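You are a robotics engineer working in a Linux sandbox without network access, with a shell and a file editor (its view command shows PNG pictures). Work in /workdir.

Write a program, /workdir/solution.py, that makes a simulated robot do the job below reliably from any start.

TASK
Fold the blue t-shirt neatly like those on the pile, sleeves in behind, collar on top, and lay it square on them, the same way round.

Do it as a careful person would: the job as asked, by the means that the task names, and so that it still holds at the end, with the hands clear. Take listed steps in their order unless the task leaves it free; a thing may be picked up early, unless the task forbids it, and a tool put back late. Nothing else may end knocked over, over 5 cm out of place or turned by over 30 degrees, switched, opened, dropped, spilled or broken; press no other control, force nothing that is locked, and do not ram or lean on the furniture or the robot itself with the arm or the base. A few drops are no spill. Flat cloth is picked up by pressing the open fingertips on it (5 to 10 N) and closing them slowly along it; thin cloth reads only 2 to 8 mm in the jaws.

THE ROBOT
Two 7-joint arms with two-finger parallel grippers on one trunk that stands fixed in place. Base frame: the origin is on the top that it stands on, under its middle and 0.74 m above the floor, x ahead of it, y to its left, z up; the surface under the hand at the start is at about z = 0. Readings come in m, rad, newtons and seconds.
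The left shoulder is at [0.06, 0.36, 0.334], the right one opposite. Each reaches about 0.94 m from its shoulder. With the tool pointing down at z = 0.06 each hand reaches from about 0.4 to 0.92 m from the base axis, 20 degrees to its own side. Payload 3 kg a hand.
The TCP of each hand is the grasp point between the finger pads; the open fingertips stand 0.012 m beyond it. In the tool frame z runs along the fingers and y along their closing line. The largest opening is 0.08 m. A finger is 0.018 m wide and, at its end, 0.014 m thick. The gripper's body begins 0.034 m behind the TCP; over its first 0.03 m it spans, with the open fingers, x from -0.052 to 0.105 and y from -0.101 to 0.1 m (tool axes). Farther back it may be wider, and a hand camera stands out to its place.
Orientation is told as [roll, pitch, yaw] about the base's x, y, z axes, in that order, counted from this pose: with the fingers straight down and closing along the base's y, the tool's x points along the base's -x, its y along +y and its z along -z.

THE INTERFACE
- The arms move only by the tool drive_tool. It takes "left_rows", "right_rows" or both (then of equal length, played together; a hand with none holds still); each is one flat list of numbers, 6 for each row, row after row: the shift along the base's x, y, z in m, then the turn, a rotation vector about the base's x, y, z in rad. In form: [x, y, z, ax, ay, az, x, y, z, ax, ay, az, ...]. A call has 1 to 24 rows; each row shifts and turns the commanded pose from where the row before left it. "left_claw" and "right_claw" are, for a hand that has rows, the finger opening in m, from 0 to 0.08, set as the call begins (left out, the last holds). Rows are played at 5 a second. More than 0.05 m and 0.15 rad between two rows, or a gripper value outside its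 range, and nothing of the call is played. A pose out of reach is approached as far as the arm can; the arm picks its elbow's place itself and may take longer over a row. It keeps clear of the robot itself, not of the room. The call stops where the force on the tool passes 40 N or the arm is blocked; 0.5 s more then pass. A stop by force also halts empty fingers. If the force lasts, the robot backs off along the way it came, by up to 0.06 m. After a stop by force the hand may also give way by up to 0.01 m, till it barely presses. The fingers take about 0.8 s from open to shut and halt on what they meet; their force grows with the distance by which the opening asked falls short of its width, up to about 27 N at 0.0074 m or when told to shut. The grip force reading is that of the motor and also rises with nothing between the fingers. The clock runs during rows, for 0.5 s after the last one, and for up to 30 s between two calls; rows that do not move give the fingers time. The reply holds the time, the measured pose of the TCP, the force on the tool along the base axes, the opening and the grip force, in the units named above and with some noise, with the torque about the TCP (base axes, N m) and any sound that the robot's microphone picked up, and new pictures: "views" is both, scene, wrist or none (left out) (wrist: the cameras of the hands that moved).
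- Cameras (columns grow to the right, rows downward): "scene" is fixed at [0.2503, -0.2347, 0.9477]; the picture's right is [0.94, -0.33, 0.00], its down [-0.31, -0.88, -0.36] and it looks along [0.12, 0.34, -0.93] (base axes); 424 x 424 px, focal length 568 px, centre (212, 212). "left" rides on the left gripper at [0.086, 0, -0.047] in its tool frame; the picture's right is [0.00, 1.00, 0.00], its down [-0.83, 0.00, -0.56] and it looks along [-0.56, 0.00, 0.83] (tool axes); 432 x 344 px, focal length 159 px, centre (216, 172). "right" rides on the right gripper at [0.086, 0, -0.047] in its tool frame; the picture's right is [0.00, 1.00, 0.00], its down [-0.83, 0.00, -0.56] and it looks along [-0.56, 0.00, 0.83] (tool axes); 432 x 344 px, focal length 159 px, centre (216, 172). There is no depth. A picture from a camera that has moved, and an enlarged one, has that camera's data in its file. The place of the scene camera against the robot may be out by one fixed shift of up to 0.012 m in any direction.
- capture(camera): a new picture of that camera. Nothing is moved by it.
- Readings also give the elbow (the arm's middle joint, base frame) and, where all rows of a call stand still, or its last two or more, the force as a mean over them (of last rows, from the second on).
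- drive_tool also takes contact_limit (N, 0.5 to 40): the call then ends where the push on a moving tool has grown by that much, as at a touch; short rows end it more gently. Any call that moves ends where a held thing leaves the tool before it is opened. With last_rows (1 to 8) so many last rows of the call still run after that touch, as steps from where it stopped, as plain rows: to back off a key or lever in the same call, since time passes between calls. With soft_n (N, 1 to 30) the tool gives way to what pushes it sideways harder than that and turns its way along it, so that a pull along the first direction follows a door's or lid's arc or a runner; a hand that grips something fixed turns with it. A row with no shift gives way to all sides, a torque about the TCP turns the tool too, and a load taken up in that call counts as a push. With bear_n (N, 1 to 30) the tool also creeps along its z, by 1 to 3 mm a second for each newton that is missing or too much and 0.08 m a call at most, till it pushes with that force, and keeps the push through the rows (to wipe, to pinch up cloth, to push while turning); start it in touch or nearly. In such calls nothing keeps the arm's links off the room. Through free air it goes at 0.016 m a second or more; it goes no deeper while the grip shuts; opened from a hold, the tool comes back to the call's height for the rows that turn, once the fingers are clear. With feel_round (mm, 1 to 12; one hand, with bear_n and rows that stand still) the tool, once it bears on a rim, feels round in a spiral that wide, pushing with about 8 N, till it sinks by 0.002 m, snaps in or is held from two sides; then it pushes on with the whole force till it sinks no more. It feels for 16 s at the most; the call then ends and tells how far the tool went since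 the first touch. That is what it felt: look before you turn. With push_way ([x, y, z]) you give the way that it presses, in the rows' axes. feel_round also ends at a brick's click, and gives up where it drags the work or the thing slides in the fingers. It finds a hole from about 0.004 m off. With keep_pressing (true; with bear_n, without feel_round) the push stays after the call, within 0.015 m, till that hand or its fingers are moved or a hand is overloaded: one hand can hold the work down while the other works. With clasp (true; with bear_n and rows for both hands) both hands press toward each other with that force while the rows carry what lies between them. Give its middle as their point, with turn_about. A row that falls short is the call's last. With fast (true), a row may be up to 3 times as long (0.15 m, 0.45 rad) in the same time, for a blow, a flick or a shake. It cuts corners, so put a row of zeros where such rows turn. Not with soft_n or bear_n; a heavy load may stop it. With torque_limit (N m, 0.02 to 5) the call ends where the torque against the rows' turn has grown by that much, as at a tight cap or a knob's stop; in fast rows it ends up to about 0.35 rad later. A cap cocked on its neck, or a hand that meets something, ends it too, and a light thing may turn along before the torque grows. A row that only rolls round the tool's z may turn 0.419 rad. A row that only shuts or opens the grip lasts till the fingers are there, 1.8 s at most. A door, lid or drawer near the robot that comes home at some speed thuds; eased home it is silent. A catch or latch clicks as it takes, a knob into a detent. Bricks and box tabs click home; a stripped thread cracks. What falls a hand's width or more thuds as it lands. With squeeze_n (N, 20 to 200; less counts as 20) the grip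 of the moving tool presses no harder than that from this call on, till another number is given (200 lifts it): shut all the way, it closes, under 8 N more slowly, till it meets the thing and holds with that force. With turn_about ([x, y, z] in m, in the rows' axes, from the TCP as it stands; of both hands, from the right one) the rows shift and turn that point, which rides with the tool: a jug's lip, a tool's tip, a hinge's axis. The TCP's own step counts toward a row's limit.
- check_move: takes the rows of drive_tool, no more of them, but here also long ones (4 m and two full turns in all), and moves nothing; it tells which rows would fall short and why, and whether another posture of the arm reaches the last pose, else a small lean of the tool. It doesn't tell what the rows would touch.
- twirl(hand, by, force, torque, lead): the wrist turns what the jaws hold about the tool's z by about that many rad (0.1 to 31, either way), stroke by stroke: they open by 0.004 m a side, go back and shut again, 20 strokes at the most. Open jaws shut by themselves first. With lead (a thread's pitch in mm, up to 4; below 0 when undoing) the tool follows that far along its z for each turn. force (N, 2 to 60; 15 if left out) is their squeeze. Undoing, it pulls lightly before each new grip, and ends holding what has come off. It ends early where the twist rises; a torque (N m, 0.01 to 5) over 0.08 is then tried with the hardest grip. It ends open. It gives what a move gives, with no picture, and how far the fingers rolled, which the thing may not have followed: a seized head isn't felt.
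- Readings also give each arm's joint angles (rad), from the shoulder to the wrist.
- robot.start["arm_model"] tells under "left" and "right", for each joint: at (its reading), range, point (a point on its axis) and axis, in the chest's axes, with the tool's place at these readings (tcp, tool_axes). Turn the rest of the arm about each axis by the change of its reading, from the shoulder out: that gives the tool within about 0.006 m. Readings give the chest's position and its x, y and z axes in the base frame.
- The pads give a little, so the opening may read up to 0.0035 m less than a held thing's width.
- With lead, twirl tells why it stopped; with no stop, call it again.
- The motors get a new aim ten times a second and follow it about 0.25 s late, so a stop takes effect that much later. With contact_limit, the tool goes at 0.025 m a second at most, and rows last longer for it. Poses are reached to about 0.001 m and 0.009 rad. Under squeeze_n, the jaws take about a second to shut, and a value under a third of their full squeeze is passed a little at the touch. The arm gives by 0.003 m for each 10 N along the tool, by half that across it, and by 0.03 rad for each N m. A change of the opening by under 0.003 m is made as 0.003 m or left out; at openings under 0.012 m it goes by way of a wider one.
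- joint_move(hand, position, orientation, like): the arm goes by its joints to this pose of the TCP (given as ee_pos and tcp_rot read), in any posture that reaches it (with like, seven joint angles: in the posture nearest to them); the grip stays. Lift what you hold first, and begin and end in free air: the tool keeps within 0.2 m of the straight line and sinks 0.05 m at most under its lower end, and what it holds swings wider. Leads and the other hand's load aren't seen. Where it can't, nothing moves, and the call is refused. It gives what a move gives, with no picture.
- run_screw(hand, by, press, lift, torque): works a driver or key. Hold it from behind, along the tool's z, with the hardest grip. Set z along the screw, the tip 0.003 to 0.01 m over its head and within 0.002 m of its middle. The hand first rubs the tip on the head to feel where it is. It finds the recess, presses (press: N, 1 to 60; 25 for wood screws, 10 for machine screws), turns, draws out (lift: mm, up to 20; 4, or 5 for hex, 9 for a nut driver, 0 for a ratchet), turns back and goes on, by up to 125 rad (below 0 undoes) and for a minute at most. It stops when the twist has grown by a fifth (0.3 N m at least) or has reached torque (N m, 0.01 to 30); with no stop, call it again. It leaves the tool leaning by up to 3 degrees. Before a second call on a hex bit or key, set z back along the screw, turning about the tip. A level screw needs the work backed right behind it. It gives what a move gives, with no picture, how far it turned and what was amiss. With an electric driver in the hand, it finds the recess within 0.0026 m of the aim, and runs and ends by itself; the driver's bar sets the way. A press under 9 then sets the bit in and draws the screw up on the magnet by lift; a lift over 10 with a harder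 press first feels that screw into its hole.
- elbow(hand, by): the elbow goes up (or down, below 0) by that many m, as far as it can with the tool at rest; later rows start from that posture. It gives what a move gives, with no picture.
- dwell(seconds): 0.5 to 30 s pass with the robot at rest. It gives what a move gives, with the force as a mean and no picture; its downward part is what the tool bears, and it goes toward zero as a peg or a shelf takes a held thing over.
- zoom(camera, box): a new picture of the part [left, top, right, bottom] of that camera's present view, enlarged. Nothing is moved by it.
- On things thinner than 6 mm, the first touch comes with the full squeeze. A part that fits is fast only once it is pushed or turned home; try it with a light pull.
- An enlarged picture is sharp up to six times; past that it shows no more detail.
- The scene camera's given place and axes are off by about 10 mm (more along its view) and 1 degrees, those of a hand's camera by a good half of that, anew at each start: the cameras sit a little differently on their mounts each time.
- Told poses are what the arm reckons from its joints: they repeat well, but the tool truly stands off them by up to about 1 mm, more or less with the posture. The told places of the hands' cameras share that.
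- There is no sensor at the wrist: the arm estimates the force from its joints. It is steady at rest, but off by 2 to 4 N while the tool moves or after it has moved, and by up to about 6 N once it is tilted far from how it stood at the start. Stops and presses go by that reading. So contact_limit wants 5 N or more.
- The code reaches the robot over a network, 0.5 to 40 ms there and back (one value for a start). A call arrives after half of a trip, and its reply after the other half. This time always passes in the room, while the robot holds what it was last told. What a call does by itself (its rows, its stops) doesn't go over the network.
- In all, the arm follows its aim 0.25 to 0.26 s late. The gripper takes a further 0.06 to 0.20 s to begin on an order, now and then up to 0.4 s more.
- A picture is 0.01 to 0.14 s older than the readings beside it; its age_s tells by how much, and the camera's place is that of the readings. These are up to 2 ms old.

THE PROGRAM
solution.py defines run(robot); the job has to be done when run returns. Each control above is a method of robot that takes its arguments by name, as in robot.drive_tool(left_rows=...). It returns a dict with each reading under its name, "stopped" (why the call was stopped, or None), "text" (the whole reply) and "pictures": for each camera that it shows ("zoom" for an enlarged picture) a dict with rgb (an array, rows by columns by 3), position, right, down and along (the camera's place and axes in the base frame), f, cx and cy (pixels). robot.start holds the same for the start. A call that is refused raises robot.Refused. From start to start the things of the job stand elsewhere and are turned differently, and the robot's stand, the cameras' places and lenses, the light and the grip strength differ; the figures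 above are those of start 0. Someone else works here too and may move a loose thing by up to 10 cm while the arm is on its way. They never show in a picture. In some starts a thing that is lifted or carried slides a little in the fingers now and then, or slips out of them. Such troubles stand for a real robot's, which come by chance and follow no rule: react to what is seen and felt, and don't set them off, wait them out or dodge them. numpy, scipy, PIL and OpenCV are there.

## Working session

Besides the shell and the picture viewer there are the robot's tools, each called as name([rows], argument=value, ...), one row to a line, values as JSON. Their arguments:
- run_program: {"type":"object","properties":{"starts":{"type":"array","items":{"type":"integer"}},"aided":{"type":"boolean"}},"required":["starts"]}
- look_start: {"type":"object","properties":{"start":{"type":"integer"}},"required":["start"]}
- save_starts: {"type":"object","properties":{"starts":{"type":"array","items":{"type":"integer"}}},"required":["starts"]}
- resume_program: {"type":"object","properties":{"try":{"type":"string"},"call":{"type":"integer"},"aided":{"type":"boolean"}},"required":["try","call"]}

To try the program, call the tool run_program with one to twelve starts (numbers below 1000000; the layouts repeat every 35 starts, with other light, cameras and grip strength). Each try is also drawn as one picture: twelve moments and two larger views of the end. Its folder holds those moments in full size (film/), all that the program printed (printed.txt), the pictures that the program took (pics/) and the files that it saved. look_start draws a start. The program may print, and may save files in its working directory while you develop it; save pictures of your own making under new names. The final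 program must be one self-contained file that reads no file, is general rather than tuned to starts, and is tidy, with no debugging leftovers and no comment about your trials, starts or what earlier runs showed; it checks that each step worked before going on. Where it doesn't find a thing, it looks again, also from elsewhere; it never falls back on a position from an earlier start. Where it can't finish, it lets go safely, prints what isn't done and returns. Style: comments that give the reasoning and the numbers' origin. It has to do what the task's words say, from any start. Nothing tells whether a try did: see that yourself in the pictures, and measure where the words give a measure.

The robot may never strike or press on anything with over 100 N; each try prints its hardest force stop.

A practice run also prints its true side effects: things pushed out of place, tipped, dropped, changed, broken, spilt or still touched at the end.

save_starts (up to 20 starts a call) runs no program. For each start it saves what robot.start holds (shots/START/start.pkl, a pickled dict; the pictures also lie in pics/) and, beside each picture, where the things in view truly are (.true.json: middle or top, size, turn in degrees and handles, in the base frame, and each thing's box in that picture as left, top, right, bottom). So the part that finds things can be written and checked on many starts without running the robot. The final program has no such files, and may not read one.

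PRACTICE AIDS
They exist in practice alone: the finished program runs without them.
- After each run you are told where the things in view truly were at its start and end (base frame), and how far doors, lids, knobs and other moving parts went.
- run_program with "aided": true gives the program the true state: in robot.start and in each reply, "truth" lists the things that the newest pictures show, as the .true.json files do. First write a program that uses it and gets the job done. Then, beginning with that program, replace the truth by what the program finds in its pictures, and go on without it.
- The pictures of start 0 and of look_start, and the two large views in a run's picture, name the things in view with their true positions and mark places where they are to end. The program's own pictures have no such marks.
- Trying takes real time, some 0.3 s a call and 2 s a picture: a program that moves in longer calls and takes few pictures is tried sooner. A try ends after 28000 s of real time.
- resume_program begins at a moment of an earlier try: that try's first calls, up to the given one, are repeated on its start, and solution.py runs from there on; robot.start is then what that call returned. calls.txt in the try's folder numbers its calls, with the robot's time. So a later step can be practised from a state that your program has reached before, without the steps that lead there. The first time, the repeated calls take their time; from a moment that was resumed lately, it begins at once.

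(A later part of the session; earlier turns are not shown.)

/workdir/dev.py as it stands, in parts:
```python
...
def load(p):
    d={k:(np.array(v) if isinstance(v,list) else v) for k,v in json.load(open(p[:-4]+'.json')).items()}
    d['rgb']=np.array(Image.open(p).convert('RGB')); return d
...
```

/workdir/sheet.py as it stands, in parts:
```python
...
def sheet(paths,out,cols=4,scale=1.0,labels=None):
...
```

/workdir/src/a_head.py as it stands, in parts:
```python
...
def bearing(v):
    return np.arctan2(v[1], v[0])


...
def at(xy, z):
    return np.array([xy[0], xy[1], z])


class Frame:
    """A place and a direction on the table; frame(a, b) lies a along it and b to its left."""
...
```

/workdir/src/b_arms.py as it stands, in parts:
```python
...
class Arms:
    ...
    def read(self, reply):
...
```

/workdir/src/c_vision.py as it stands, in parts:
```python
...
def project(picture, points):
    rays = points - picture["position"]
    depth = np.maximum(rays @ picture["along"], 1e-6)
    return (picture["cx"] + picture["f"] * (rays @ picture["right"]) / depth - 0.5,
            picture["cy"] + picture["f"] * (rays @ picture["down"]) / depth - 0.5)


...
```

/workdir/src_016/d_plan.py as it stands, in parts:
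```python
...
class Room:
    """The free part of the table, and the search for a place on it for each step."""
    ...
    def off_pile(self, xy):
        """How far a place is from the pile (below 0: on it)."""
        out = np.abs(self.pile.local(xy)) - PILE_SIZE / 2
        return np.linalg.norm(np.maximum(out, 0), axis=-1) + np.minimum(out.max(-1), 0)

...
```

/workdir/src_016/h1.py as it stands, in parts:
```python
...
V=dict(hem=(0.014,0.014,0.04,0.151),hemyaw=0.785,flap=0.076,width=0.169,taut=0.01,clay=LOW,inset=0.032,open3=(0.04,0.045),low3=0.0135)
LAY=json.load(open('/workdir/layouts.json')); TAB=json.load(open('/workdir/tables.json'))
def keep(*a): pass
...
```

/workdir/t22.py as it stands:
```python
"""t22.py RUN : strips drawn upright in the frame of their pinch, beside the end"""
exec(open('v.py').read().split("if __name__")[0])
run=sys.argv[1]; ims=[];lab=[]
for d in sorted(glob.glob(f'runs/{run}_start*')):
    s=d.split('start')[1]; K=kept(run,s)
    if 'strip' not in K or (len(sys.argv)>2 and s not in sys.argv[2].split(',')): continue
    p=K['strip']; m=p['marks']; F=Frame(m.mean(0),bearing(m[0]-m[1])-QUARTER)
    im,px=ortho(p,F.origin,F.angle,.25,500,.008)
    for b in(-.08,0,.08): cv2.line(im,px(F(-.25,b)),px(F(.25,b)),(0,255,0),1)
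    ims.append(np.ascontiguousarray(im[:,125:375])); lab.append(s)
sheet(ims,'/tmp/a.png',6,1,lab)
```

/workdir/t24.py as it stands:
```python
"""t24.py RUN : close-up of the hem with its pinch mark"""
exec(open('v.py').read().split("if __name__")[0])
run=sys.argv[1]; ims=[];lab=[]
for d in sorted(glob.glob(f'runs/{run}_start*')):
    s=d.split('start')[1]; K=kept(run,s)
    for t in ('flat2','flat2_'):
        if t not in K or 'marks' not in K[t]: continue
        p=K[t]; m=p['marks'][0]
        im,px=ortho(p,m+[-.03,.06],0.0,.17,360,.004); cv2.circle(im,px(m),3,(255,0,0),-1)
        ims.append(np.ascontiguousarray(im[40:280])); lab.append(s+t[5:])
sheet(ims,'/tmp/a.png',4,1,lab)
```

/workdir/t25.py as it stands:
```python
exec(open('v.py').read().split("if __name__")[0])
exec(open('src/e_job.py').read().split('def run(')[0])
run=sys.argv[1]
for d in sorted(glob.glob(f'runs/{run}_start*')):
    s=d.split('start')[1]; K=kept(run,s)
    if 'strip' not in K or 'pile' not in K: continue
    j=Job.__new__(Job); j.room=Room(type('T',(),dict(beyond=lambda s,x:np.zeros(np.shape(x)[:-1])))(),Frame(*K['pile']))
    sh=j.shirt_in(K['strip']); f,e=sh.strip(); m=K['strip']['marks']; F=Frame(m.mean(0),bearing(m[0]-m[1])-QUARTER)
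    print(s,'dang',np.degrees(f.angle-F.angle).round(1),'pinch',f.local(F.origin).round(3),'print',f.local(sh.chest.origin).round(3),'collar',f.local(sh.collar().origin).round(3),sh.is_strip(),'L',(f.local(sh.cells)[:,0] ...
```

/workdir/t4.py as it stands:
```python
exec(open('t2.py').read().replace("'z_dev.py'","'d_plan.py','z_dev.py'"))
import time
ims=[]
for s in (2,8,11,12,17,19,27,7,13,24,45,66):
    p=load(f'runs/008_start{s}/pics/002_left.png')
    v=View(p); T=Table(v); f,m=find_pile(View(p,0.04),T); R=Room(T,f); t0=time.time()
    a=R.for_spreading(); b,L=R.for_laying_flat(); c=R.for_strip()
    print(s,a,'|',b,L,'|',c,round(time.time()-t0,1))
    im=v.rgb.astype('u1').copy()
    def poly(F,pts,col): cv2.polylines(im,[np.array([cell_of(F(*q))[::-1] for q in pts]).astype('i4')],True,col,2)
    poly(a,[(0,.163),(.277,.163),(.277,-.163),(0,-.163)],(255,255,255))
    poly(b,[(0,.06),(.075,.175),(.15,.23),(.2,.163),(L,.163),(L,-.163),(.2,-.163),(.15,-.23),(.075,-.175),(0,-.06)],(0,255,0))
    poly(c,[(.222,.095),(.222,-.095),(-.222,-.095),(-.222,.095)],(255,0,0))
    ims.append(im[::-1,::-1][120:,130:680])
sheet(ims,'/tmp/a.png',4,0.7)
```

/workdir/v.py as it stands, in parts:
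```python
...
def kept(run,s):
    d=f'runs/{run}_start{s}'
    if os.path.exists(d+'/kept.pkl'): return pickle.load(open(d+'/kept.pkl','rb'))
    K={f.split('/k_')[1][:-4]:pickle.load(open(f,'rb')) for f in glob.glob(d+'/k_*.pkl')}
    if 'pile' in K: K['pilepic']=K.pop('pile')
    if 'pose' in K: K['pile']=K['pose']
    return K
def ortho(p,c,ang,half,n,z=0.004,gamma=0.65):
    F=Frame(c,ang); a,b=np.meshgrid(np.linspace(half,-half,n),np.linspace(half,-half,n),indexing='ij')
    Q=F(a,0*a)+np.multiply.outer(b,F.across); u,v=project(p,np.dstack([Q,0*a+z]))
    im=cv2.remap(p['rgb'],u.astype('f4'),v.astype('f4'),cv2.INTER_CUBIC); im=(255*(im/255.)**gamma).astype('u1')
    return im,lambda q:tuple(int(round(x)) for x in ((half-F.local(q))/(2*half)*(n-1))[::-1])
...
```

View /tmp/a.png

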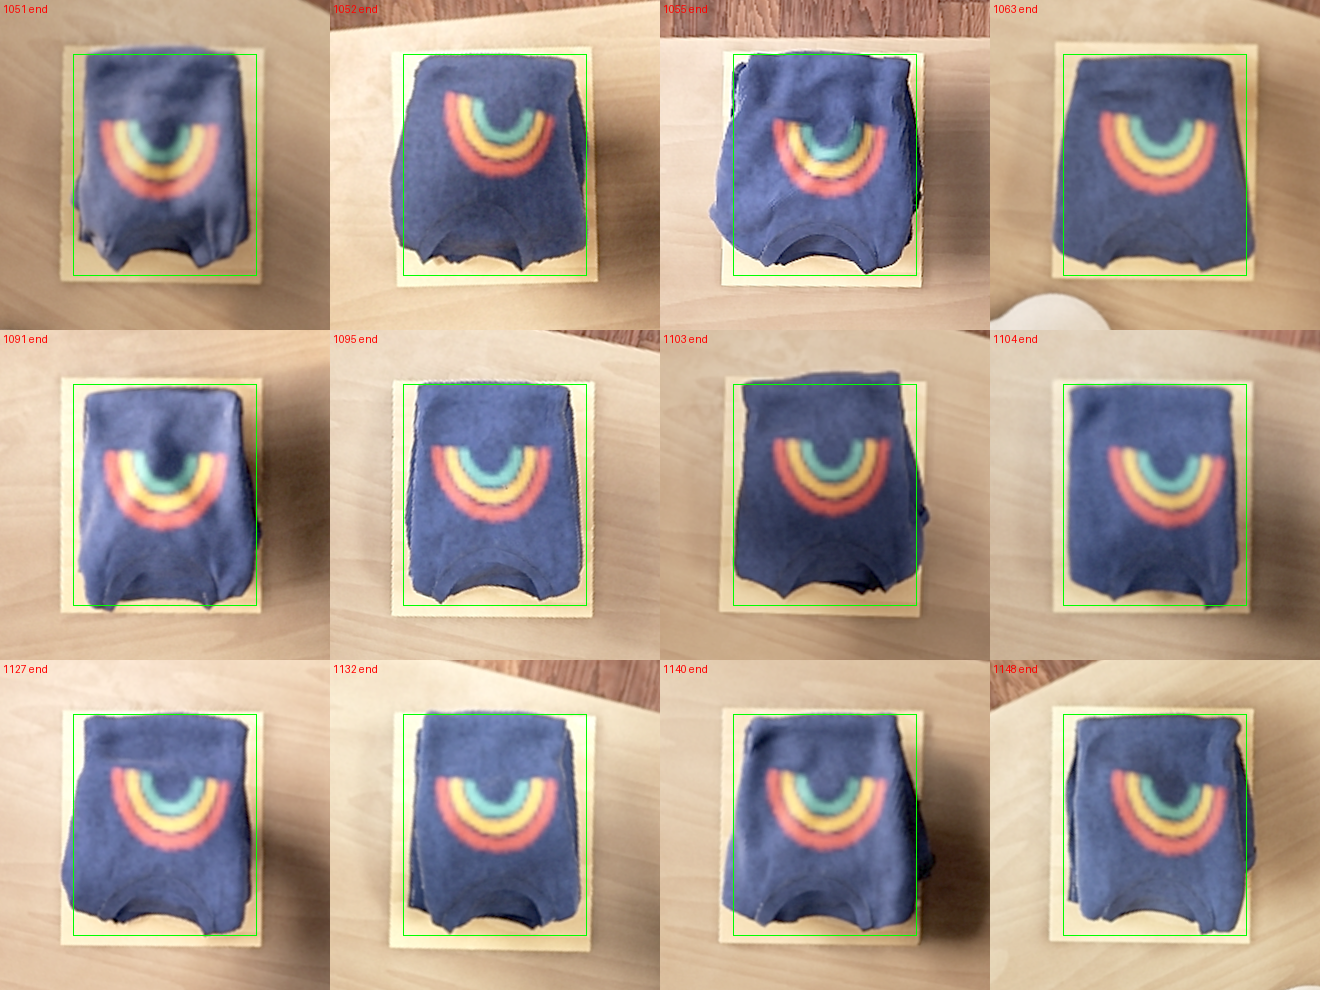

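```bash
cd /workdir; python3 v.py 017 flat all 380 4; cp /tmp/a.png /tmp/b.png; python3 t22.py 017; python3 t25.py 017
```

```text
1051 dang 0.0 pinch [0.226 0.   ] print [ 0.113 -0.   ] collar [0.002 0.009] True L 0.414 w [0.132 0.15  0.152 0.15  0.145 0.14 ]
1052 dang -0.0 pinch [0.226 0.   ] print [ 0.142 -0.01 ] collar [0.008 0.011] True L 0.425 w [0.163 0.161 0.16  0.161 0.159 0.175]
1055 dang 0.0 pinch [0.226 0.   ] print [ 0.117 -0.012] collar [ 0.001 -0.007] True L 0.43 w [0.169 0.179 0.176 0.174 0.179 0.178]
1063 dang -0.0 pinch [ 0.226 -0.   ] print [ 0.124 -0.008] collar [0.005 0.001] True L 0.436 w [0.141 0.145 0.149 0.155 0.159 0.167]
1091 dang 0.0 pinch [0.226 0.   ] print [ 0.124 -0.004] collar [0.001 0.003] True L 0.436 w [0.156 0.156 0.155 0.159 0.157 0.158]
1095 dang 0.0 pinch [ 0.226 -0.   ] print [0.121 0.002] collar [0.    0.003] True L 0.442 w [0.154 0.153 0.153 0.159 0.164 0.163]
1103 dang 0.0 pinch [0.226 0.   ] print [ 0.122 -0.012] collar [ 0.001 -0.006] True L 0.437 w [0.161 0.16  0.16  0.164 0.164 0.157]
1104 dang -0.0 pinch [0.226 0.   ] print [ 0.123 -0.017] collar [ 0.003 -0.015] False L 0.434 w [0.163 0.163 0.167 0.169 0.172 0.17 ]
1127 dang 0.0 pinch [0.226 0.   ] print [ 0.122 -0.011] collar [ 0.004 -0.001] True L 0.445 w [0.16  0.165 0.163 0.169 0.173 0.169]
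1132 dang 0.0 pinch [0.226 0.   ] print [ 0.12  -0.002] collar [0.002 0.013] True L 0.415 w [0.143 0.147 0.147 0.148 0.144 0.136]
1140 dang 0.0 pinch [ 0.226 -0.   ] print [ 0.124 -0.007] collar [0.002 0.002] True L 0.449 w [0.153 0.156 0.153 0.154 0.157 0.149]
1148 dang 0.0 pinch [0.226 0.   ] print [ 0.121 -0.013] collar [0.01  0.005] False L 0.444 w [0.143 0.15  0.158 0.163 0.169 0.201]
```

View /tmp/b.png

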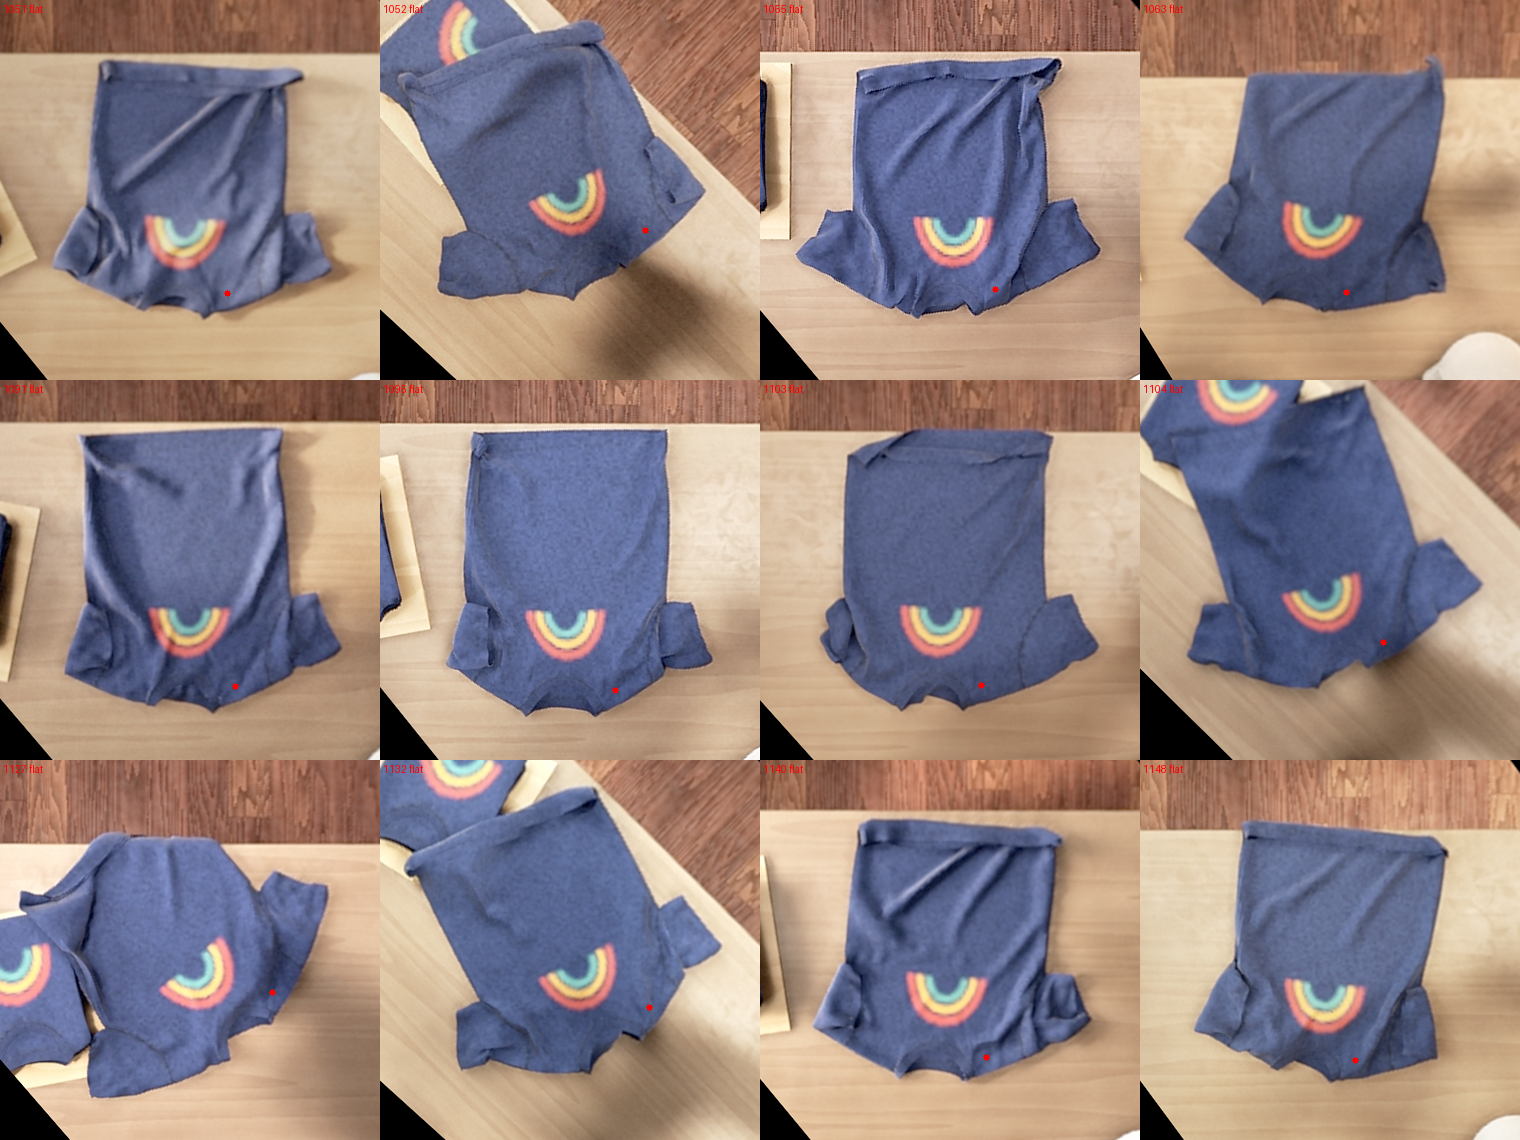

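View /tmp/a.png

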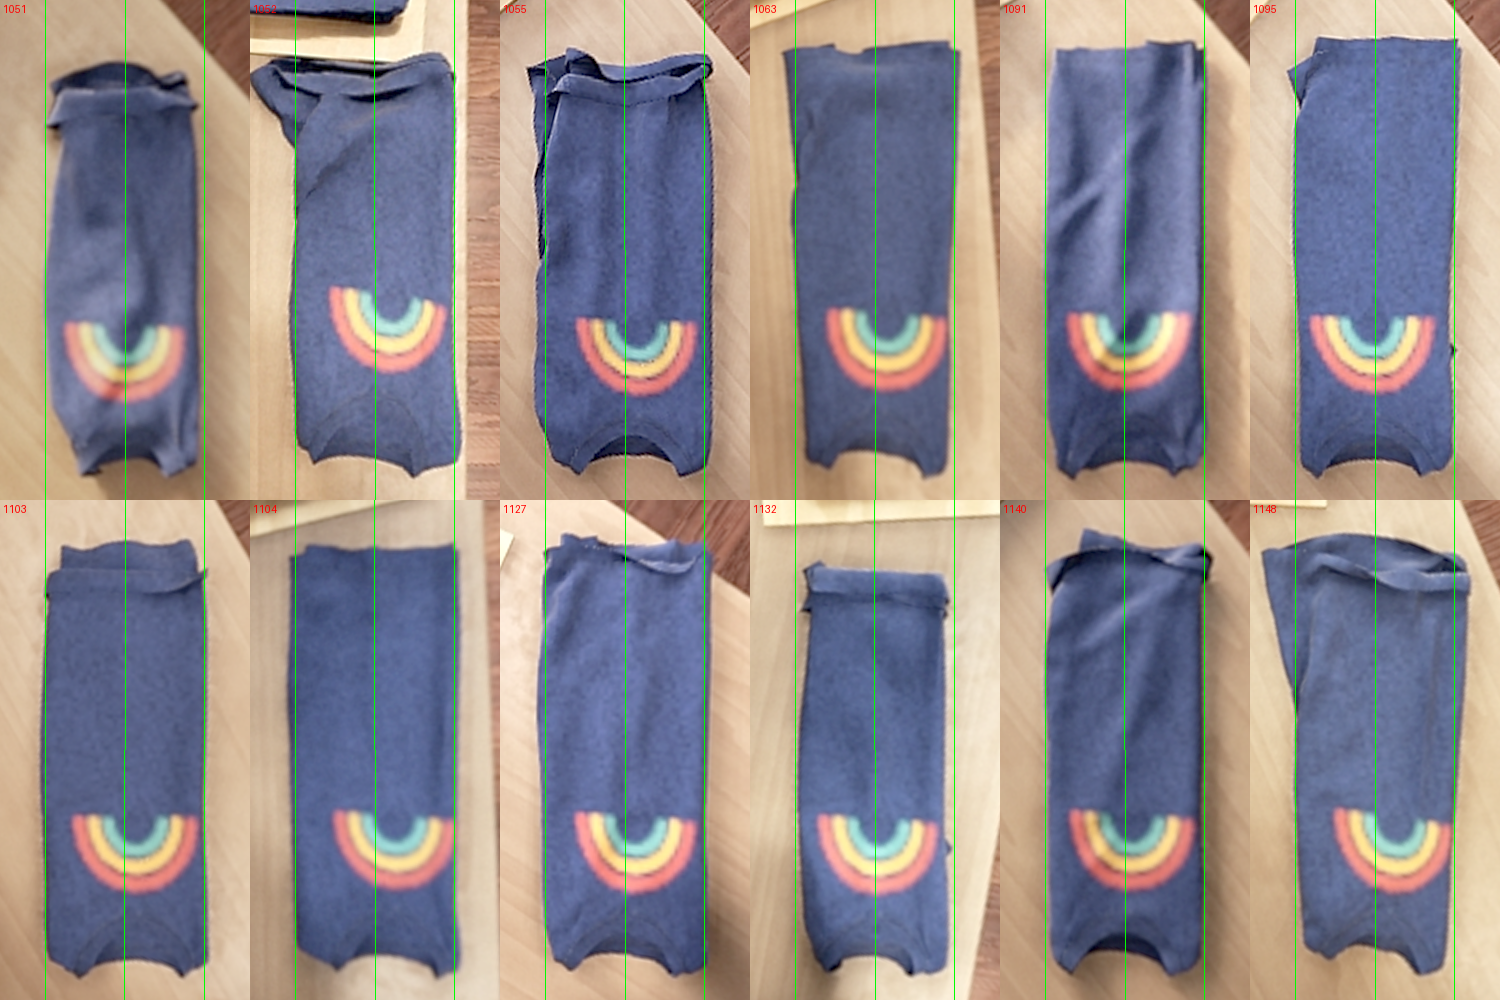

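```bash
cd /workdir; python3 v.py 017 2hangl,2hangr,2laidl,2laidr 1055,1091,1095,1103 380 4
```

```text
(no output)
```

View /tmp/a.png

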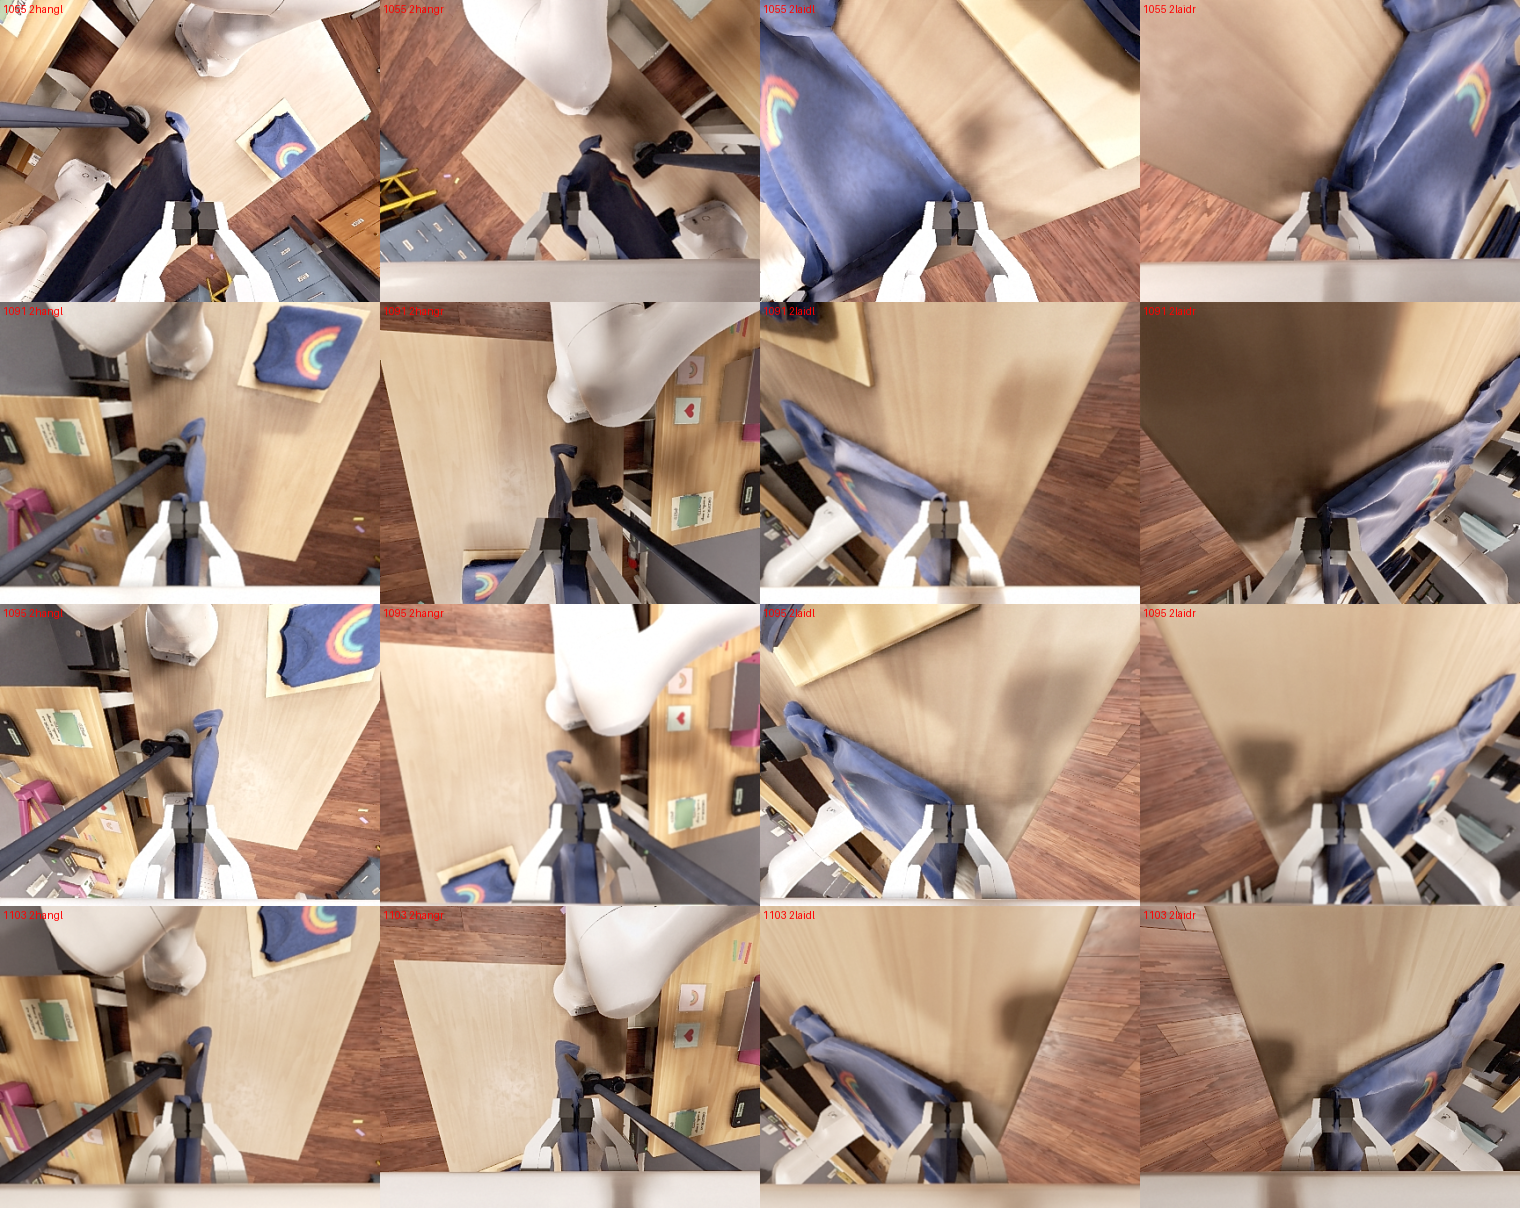

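```bash
cd /workdir; python3 v.py 017 flat_ 1104,1148 380 4; cp /tmp/a.png /tmp/b.png; python3 t24.py 017; python3 -c "
from PIL import Image
a=Image.open('/tmp/b.png');b=Image.open('/tmp/a.png');c=Image.new('RGB',(max(a.width,b.width),a.height+b.height));c.paste(a,(0,0));c.paste(b,(0,a.height));c.save('/tmp/a.png')"; grep "^span\|^strip at" runs/017_start*/log.txt | cut -c15-; awk '/STAGE spread/,/STAGE stack/' runs/017_start1095/log.txt | grep "^\[" | cut -c1-135 | head -24
```

```text
1051/log.txt:span 0.364 0.321 folded 0
1051/log.txt:strip at (0.380, -0.060) at 50 deg half 0.18
1052/log.txt:span 0.352 0.309 folded 0
1052/log.txt:strip at (0.340, -0.090) at 45 deg half 0.172
1055/log.txt:span 0.364 0.333 folded 0
1055/log.txt:strip at (0.370, -0.070) at 50 deg half 0.177
1063/log.txt:span 0.369 0.359 folded 0
1063/log.txt:strip at (0.370, -0.070) at 85 deg half 0.189
1091/log.txt:span 0.36 0.357 folded 0
1091/log.txt:strip at (0.370, -0.070) at 50 deg half 0.185
1095/log.txt:span 0.363 0.364 folded 0
1095/log.txt:strip at (0.370, -0.060) at 50 deg half 0.187
1103/log.txt:span 0.368 0.354 folded 0
1103/log.txt:strip at (0.380, -0.020) at 60 deg half 0.188
1104/log.txt:span 0.371 0.35 folded 0
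1104/log.txt:strip at (0.360, -0.100) at 45 deg half 0.189
1104/log.txt:span 0.371 0.357 folded True
1104/log.txt:strip at (0.360, -0.100) at 45 deg half 0.19
1127/log.txt:span 0.367 0.355 folded 0
1127/log.txt:strip at (0.380, -0.150) at 35 deg half 0.188
1132/log.txt:span 0.365 0.328 folded 0
1132/log.txt:strip at (0.330, -0.040) at 55 deg half 0.175
1140/log.txt:span 0.366 0.322 folded 0
1140/log.txt:strip at (0.370, -0.070) at 50 deg half 0.187
1148/log.txt:span 0.365 0.323 folded 0
1148/log.txt:strip at (0.350, -0.010) at 65 deg half 0.177
1148/log.txt:span 0.371 0.335 folded True
1148/log.txt:strip at (0.350, -0.010) at 65 deg half 0.182
[   46  27.1]  | l [0.356 0.17  0.07 ] y-7 F[-0.2 -1.6 -0.6] o48.1 | r [ 0.48  -0.013  0.07 ] y124 F[ 1.9 -1.2  0.3] o48.1 # [ 0.6  0.1
[   76  28.9]  | l [0.356 0.169 0.018] y-7 F[-2.3 -0.4 11.2] o48.3 | r [ 0.48  -0.014  0.015] y124 F[-0.6 -0.7  1.2] o48.1 # [ 0.6  0.3
[  111  30.4]  | l [0.357 0.168 0.018] y-7 F[1.  0.4 9.7] o3.8 | r [ 0.48  -0.014  0.015] y124 F[ 1.  -1.1  1.8] o3.8 # [ 0.6  0.3 -0. 
[  147  31.9]  | l [0.328 0.143 0.215] y-7 F[ 2.2 -1.6 -2.8] o3.5 | r [ 0.466 -0.062  0.218] y124 F[-0.1  0.4 -0.7] o3.8 # [ 0.6 -0.4  
[  185  34.0]  | l [0.268 0.097 0.432] y-85 F[ 1.5 -2.2  0.3] o3.5 | r [ 0.293 -0.201  0.431] y95 F[ 0.2 -2.3 -0.9] o3.8 # [ 1.  -0.7 -
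[  238  37.3]  | l [0.262 0.167 0.431] y-85 F[ 0.8 -6.7 -0.5] o3.5 | r [ 0.299 -0.27   0.43 ] y95 F[-2.1  3.5 -0.1] o3.8 # [ 1.  -0.8 -
[  293  40.4]  | l [0.525 0.189 0.03 ] y-85 F[ 0.8 -4.5 -1.4] o3.5 | r [ 0.563 -0.247  0.03 ] y95 F[-0.9  4.8 -0.9] o3.8 # [ 0.7  0.5 -
[  312  41.7]  | l [0.524 0.191 0.03 ] y-85 F[0.  0.6 0. ] o35.4 | r [ 0.563 -0.248  0.031] y95 F[-0.9 -0.5 -0.8] o34.8 # [ 0.7  0.5 -0
[  318  42.4]  | l [0.539 0.192 0.038] y-85 F[-0.3 -0.6 -1.6] o35.4 | r [ 0.578 -0.246  0.038] y95 F[-0.8 -0.7  0.5] o34.8 # [ 0.7  0.5
[  323  43.7]  | l [0.539 0.192 0.25 ] y-85 F[ 1.5 -1.3 -1.4] o35.4 | r [ 0.578 -0.247  0.25 ] y95 F[-1.1  0.5 -1. ] o34.8 # [ 0.8 -0. 
[  325  45.5]  | l [0.539 0.193 0.249] y-85 F[ 0.1 -1.5 -1.5] o35.4 | r [ 0.4  -0.55  0.38] y17 F[ 0.  -0.4 -2.6] o34.8 # [ 0.8 -0.  -0
[  327  46.8]  | l [0.539 0.192 0.249] y-85 F[ 0.1 -2.6 -0.9] o35.4 | r [ 0.4  -0.55  0.38] y17 F[-0.2 -0.4 -2.6] o79.9 # [ 0.8 -0.  -0
[  330  49.2]  | l [ 0.473 -0.074  0.451] y-46 F[ 1.5 -2.  -1.3] o35.4 | r [ 0.4  -0.55  0.38] y17 F[-0.2 -0.4 -2.5] o79.9 # [ 0.9  0.4
[  331  50.4]  | l [ 0.473 -0.073  0.449] y-47 F[ 0.1 -1.8 -1.3] o79.4 | r [ 0.4  -0.55  0.38] y17 F[-0.1 -0.4 -2.5] o79.9 # [ 0.9  0.4
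[  336  53.9]  | l [0.289 0.098 0.07 ] y-31 F[ 0.2 -1.6 -3.4] o34.3 | r [ 0.359 -0.183  0.07 ] y59 F[-0.1 -1.  -0.6] o34.3 # [ 0.8  0.1
[  348  55.6]  | l [0.288 0.098 0.015] y-31 F[ 0.7 -1.3  1.6] o34.0 | r [ 0.359 -0.182  0.015] y59 F[-1.3  0.3  2.4] o34.3 # [ 0.8  0.3
[  408  61.1]  | l [0.289 0.098 0.015] y-31 F[ 0.9 -2.   0.7] o2.4 | r [ 0.359 -0.182  0.015] y59 F[-1.4  0.7  4. ] o4.3 # [ 0.8  0.3  
[  433  62.7]  | l [0.365 0.118 0.199] y-31 F[ 1.1 -0.5  0.2] o2.4 | r [ 0.436 -0.163  0.2  ] y59 F[-0.6  1.2 -1.5] o4.3 # [ 0.7 -0.2 -
[  473  65.5]  | l [0.146 0.12  0.481] y-90 F[-0.5 -2.7 -1.3] o2.4 | r [ 0.145 -0.179  0.479] y89 F[-0.3  0.   0.4] o4.3 # [ 1.1 -0.8  
[  524  69.8]  | l [0.575 0.12  0.034] y-90 F[ 0.5 -4.4 -0.4] o2.4 | r [ 0.576 -0.18   0.035] y90 F[-2.3  2.8 -0.1] o4.3 # [ 0.6  0.8 -
[  541  71.5]  | l [0.575 0.12  0.034] y-90 F[ 0.7 -3.4 -0.4] o30.5 | r [ 0.576 -0.18   0.035] y90 F[-2.   1.  -0.1] o30.2 # [ 0.6  0.8
[  546  72.2]  | l [0.61  0.12  0.043] y-90 F[ 0.1 -1.7 -1. ] o30.5 | r [ 0.61  -0.18   0.043] y90 F[-0.7 -1.  -0.8] o30.2 # [ 0.6  0.9
[  550  73.5]  | l [0.609 0.12  0.249] y-90 F[-1.  -1.4 -1. ] o30.5 | r [ 0.61 -0.18  0.25] y90 F[ 0.5 -1.1  0.2] o30.2 # [ 0.6  0.6 -0
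[  553  76.1]  | l [0.61 0.12 0.25] y-90 F[-0.9 -2.5 -0.1] o30.5 | r [ 0.4  -0.55  0.38] y17 F[ 0.1 -0.4 -1.9] o30.2 # [ 0.6  0.6 -0.4 
```

View /tmp/a.png

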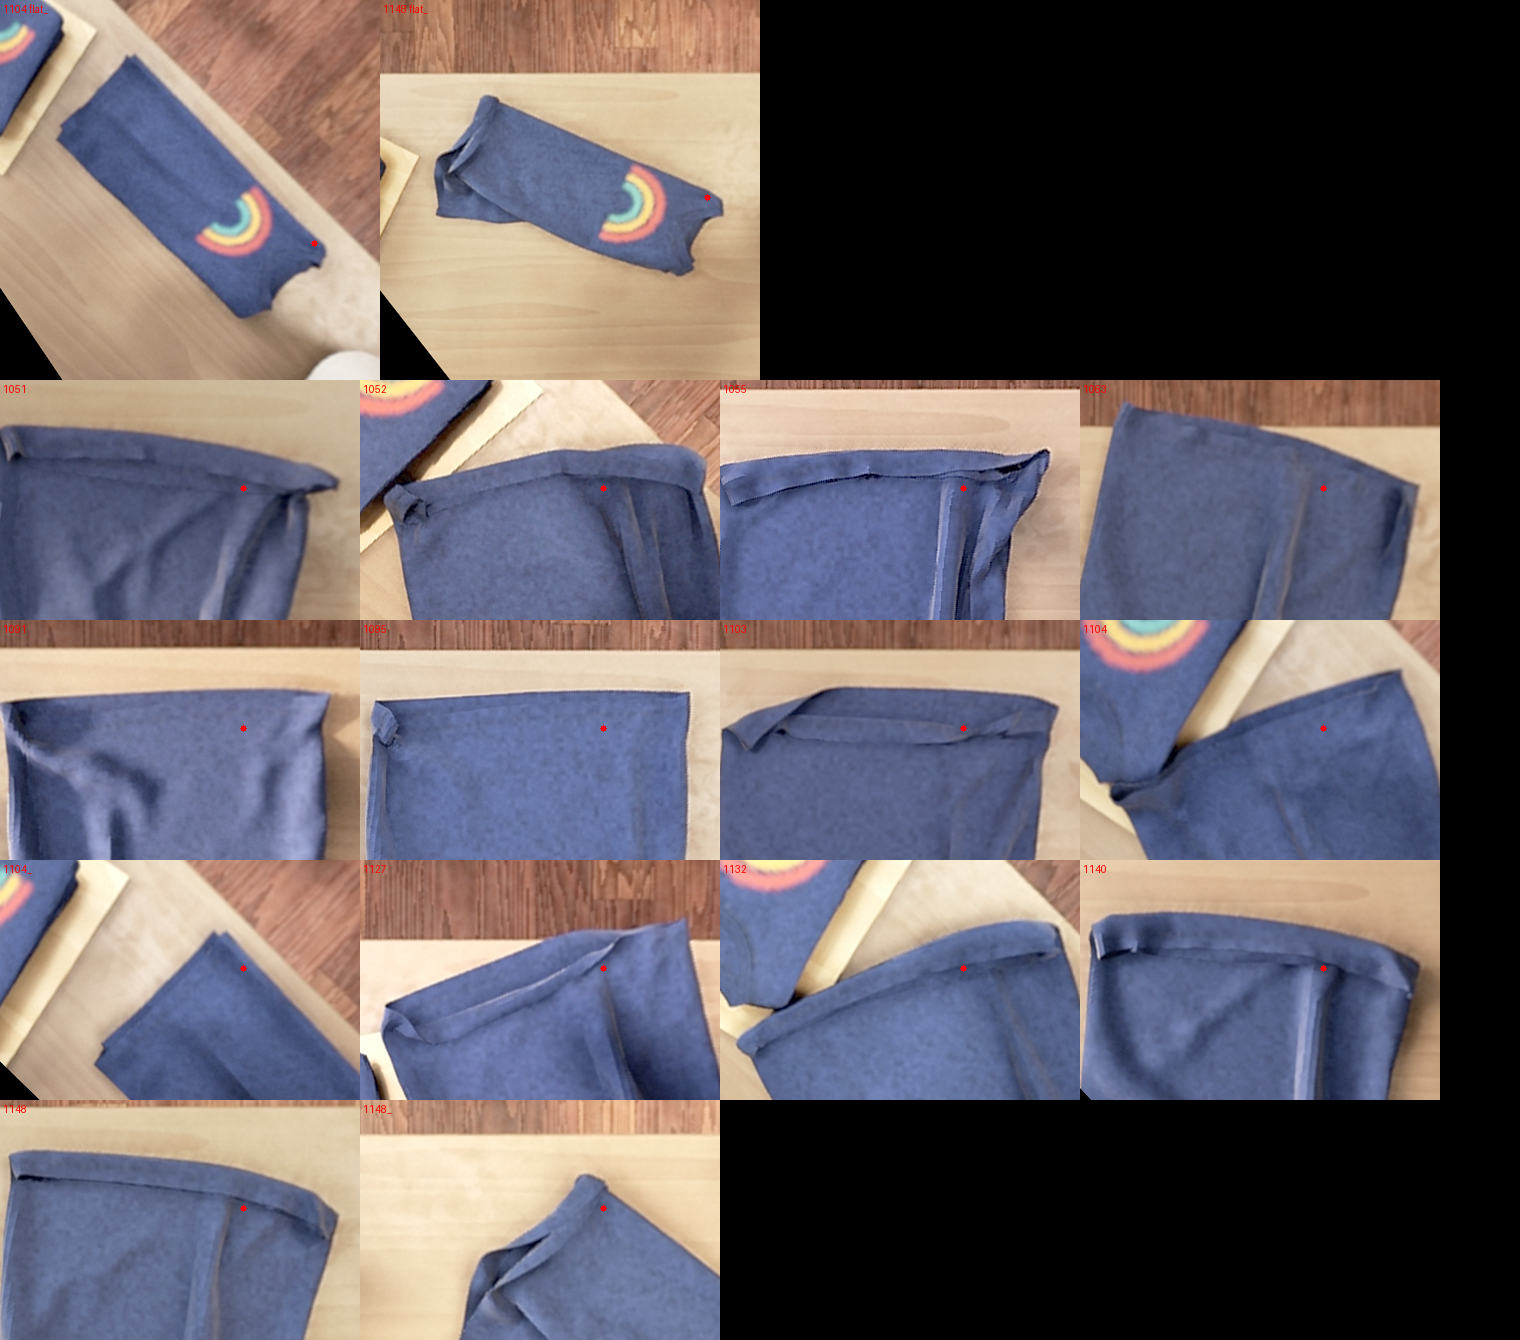

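```bash
cd /workdir; cat > t26.py <<'EOF'
exec(open('v.py').read().split("if __name__")[0])
d='runs/017_start1095'; F=Frame((.426,.331),np.radians(11)); ims=[];lab=[]
for f in sorted(glob.glob(d+'/pics/*.png')):
    p=load(f); u,v=project(p,at(F.origin,.048)[None])
    h,w=p['rgb'].shape[:2]
    if not(-20<u[0]<w+20 and -20<v[0]<h+20): continue
    im,px=ortho(p,F.origin,F.angle,.17,200,.048); cv2.polylines(im,[np.array([px(F(i*.1145,j*.0945)) for i,j in((1,1),(1,-1),(-1,-1),(-1,1))])],True,(0,255,0),1)
    ims.append(im); lab.append(os.path.basename(f)[:-4])
sheet(ims[:28],'/tmp/a.png',7,1,lab[:28])
EOF
python3 t26.py; head -60 runs/017_start1095/calls.txt | cut -c1-60 | tail -42 | paste - - -
```

```text
19 20.9 s drive_tool	20 20.9 s zoom	21 23.6 s joint_move
22 24.3 s drive_tool	23 24.3 s zoom	24 27.1 s drive_tool
25 27.1 s capture	26 27.2 s capture	27 28.9 s drive_tool
28 30.4 s drive_tool	29 31.9 s drive_tool	30 34.0 s drive_tool
31 37.3 s drive_tool	32 40.4 s drive_tool	33 41.7 s drive_tool
34 42.4 s drive_tool	35 43.7 s drive_tool	36 45.5 s joint_move
37 46.8 s drive_tool	38 49.2 s joint_move	39 50.4 s drive_tool
40 50.4 s zoom	41 53.9 s drive_tool	42 53.9 s capture
43 54.0 s capture	44 55.6 s drive_tool	45 61.1 s drive_tool
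46 62.7 s drive_tool	47 65.5 s drive_tool	48 65.5 s capture
49 65.5 s capture	50 69.8 s drive_tool	51 69.8 s capture
52 69.9 s capture	53 71.5 s drive_tool	54 72.2 s drive_tool
55 73.5 s drive_tool	56 76.1 s joint_move	57 77.3 s drive_tool
58 79.8 s joint_move	59 81.0 s drive_tool	60 81.0 s zoom
```

View /tmp/a.png

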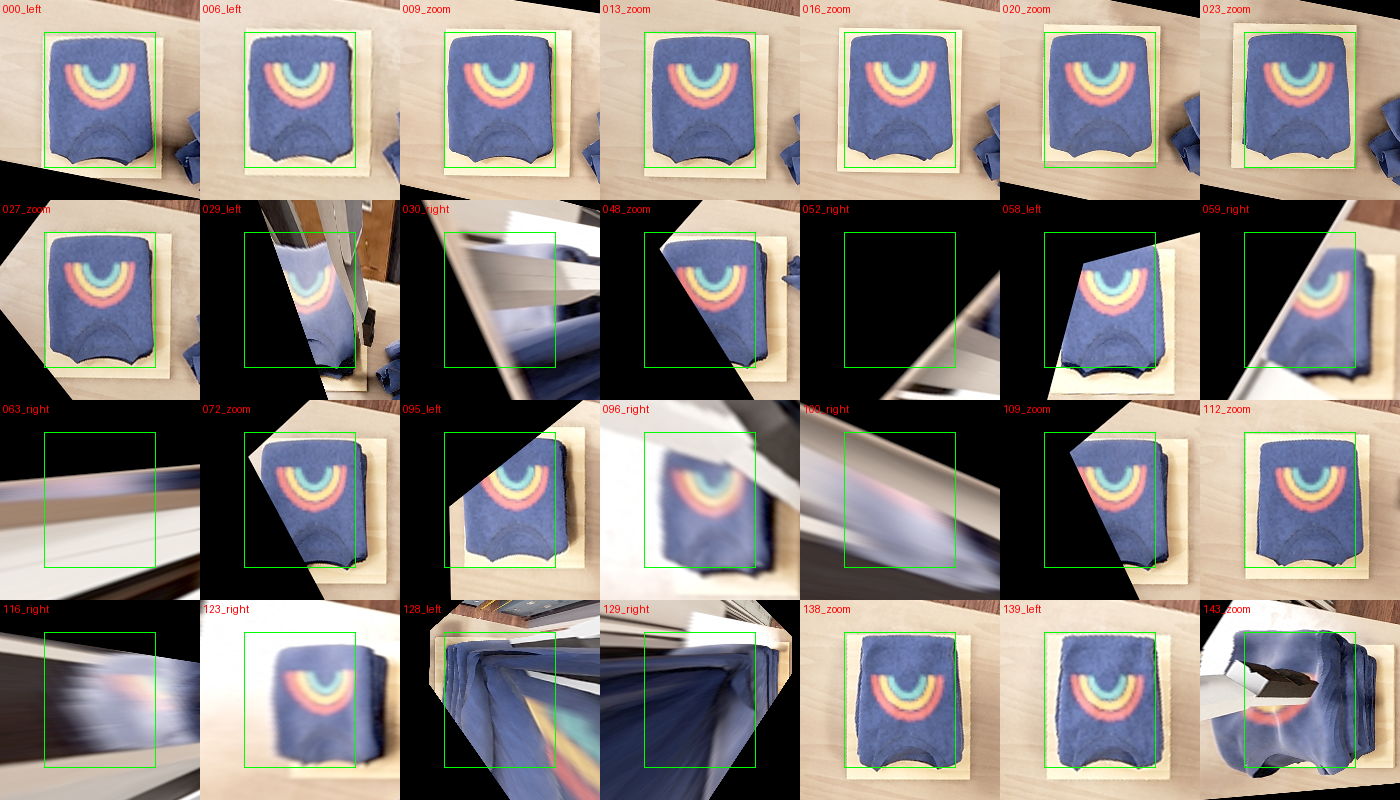

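```bash
cd /workdir; cat > t27.py <<'EOF'
exec(open('v.py').read().split("if __name__")[0])
L=json.load(open('layouts.json'))
rows=[]
for k,v in L.items():
    P=Frame(v['pile'][:2],v['pile'][2]); R=Room(None,P)
    H=Frame(v['heap'],bearing(np.subtract(v['neck'],v['heap'])))
    tips={'left':H(.076,-.077),'right':H(-.077,.065)}
    rows.append((round(float(R.off_pile(tips['left'])),3),int(k),round(float(R.off_pile(tips['right'])),3),round(np.degrees(H.angle)),round(np.degrees(P.angle))))
print(sorted(rows)[:14])
for r in('016','017'):
  for d in sorted(glob.glob(f'runs/{r}_start*')):
    s=d.split('start')[1]; K=kept(r,s); R=Room(None,Frame(*K['pile']))
    print(s,int(s)%35,*[f"{t} {R.off_pile(K[t]['marks']).round(3)}" for t in('heap','s1','flat','flat2','strip') if t in K and 'marks' in K[t]])
EOF
python3 t27.py
```

```text
[(0.053, 10, 0.254, 160, 11), (0.056, 29, 0.26, 166, 32), (0.058, 20, 0.265, 151, 10), (0.07, 5, 0.262, 146, 1), (0.086, 27, 0.289, 101, -41), (0.093, 31, 0.234, 178, 13), (0.104, 15, 0.313, 143, 17), (0.109, 9, 0.31, 154, 6), (0.11, 3, 0.226, 173, 4), (0.115, 2, 0.311, 104, -48), (0.116, 0, 0.261, -177, 9), (0.116, 19, 0.216, 143, -33), (0.116, 30, 0.269, 173, -3), (0.117, 24, 0.232, -171, 14)]
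176 1 heap [0.124 0.344] s1 [0.346 0.617] flat [0.343] flat2 [0.387] strip [0.215 0.3  ]
177 2 heap [0.114 0.309] s1 [0.257 0.307] flat [0.305] flat2 [0.094] strip [0.22  0.213]
178 3 heap [0.11  0.218] s1 [0.144 0.413] flat [0.365] flat2 [0.455] strip [0.258 0.308]
179 4 heap [0.205 0.322] s1 [0.265 0.538] flat [0.528] flat2 [0.492] strip [0.387 0.426]
181 6 heap [0.199 0.302] s1 [0.141 0.423] flat [0.373] flat2 [0.341] strip [0.247 0.293]
182 7 heap [0.158 0.352] s1 [0.204 0.478] flat [0.292] flat2 [0.279] strip [0.172 0.257]
184 9 heap [0.11  0.313] s1 [0.145 0.425] flat [0.398] flat2 [0.482] strip [0.262 0.307]
188 13 heap [0.131 0.268] s1 [0.087 0.36 ] flat [0.357] flat2 [0.462] strip [0.244 0.278]
193 18 heap [0.123 0.317] s1 [0.218 0.492] flat [0.442] flat2 [0.475] strip [0.333 0.397]
194 19 heap [0.114 0.205] s1 [0.197 0.356] flat [0.306] flat2 [0.075] strip [0.247 0.262]
203 28 heap [0.131 0.223] s1 [0.208 0.468] flat [0.447] flat2 [0.473]
206 31 heap [0.092 0.229] s1 [0.163 0.443] flat [0.353] flat2 [0.489] strip [0.266 0.329]
1051 1 heap [0.122 0.339] s1 [0.371 0.646] flat [0.318] flat2 [0.404] strip [0.21  0.296]
1052 2 heap [0.122 0.314] s1 [0.263 0.293] flat [0.275] flat2 [0.122] strip [0.21  0.205]
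1055 5 heap [0.07  0.268] s1 [0.162 0.429] flat [0.345] flat2 [0.371] strip [0.251 0.312]
1063 13 heap [0.131 0.268] s1 [0.11  0.385] flat [0.334] flat2 [0.458] strip [0.251 0.285]
1091 6 heap [0.2   0.302] s1 [0.145 0.428] flat [0.359] flat2 [0.329] strip [0.268 0.315]
1095 10 heap [0.031 0.235] s1 [0.104 0.379] flat [0.324] flat2 [0.348] strip [0.222 0.295]
1103 18 heap [0.124 0.313] s1 [0.209 0.483] flat [0.423] flat2 [0.498] strip [0.329 0.395]
1104 19 heap [0.112 0.203] s1 [0.228 0.318] flat [0.295] flat2 [0.095] strip [0.249 0.27 ]
1127 7 heap [0.159 0.35 ] s1 [0.197 0.477] flat [0.278] flat2 [0.218] strip [0.161 0.248]
1132 12 heap [0.193 0.311] s1 [0.247 0.344] flat [0.33] flat2 [0.112] strip [0.242 0.248]
1140 20 heap [0.056 0.268] s1 [0.143 0.421] flat [0.322] flat2 [0.382] strip [0.244 0.313]
1148 28 heap [0.129 0.221] s1 [0.199 0.438] flat [0.449] flat2 [0.455] strip [0.264 0.287]
```

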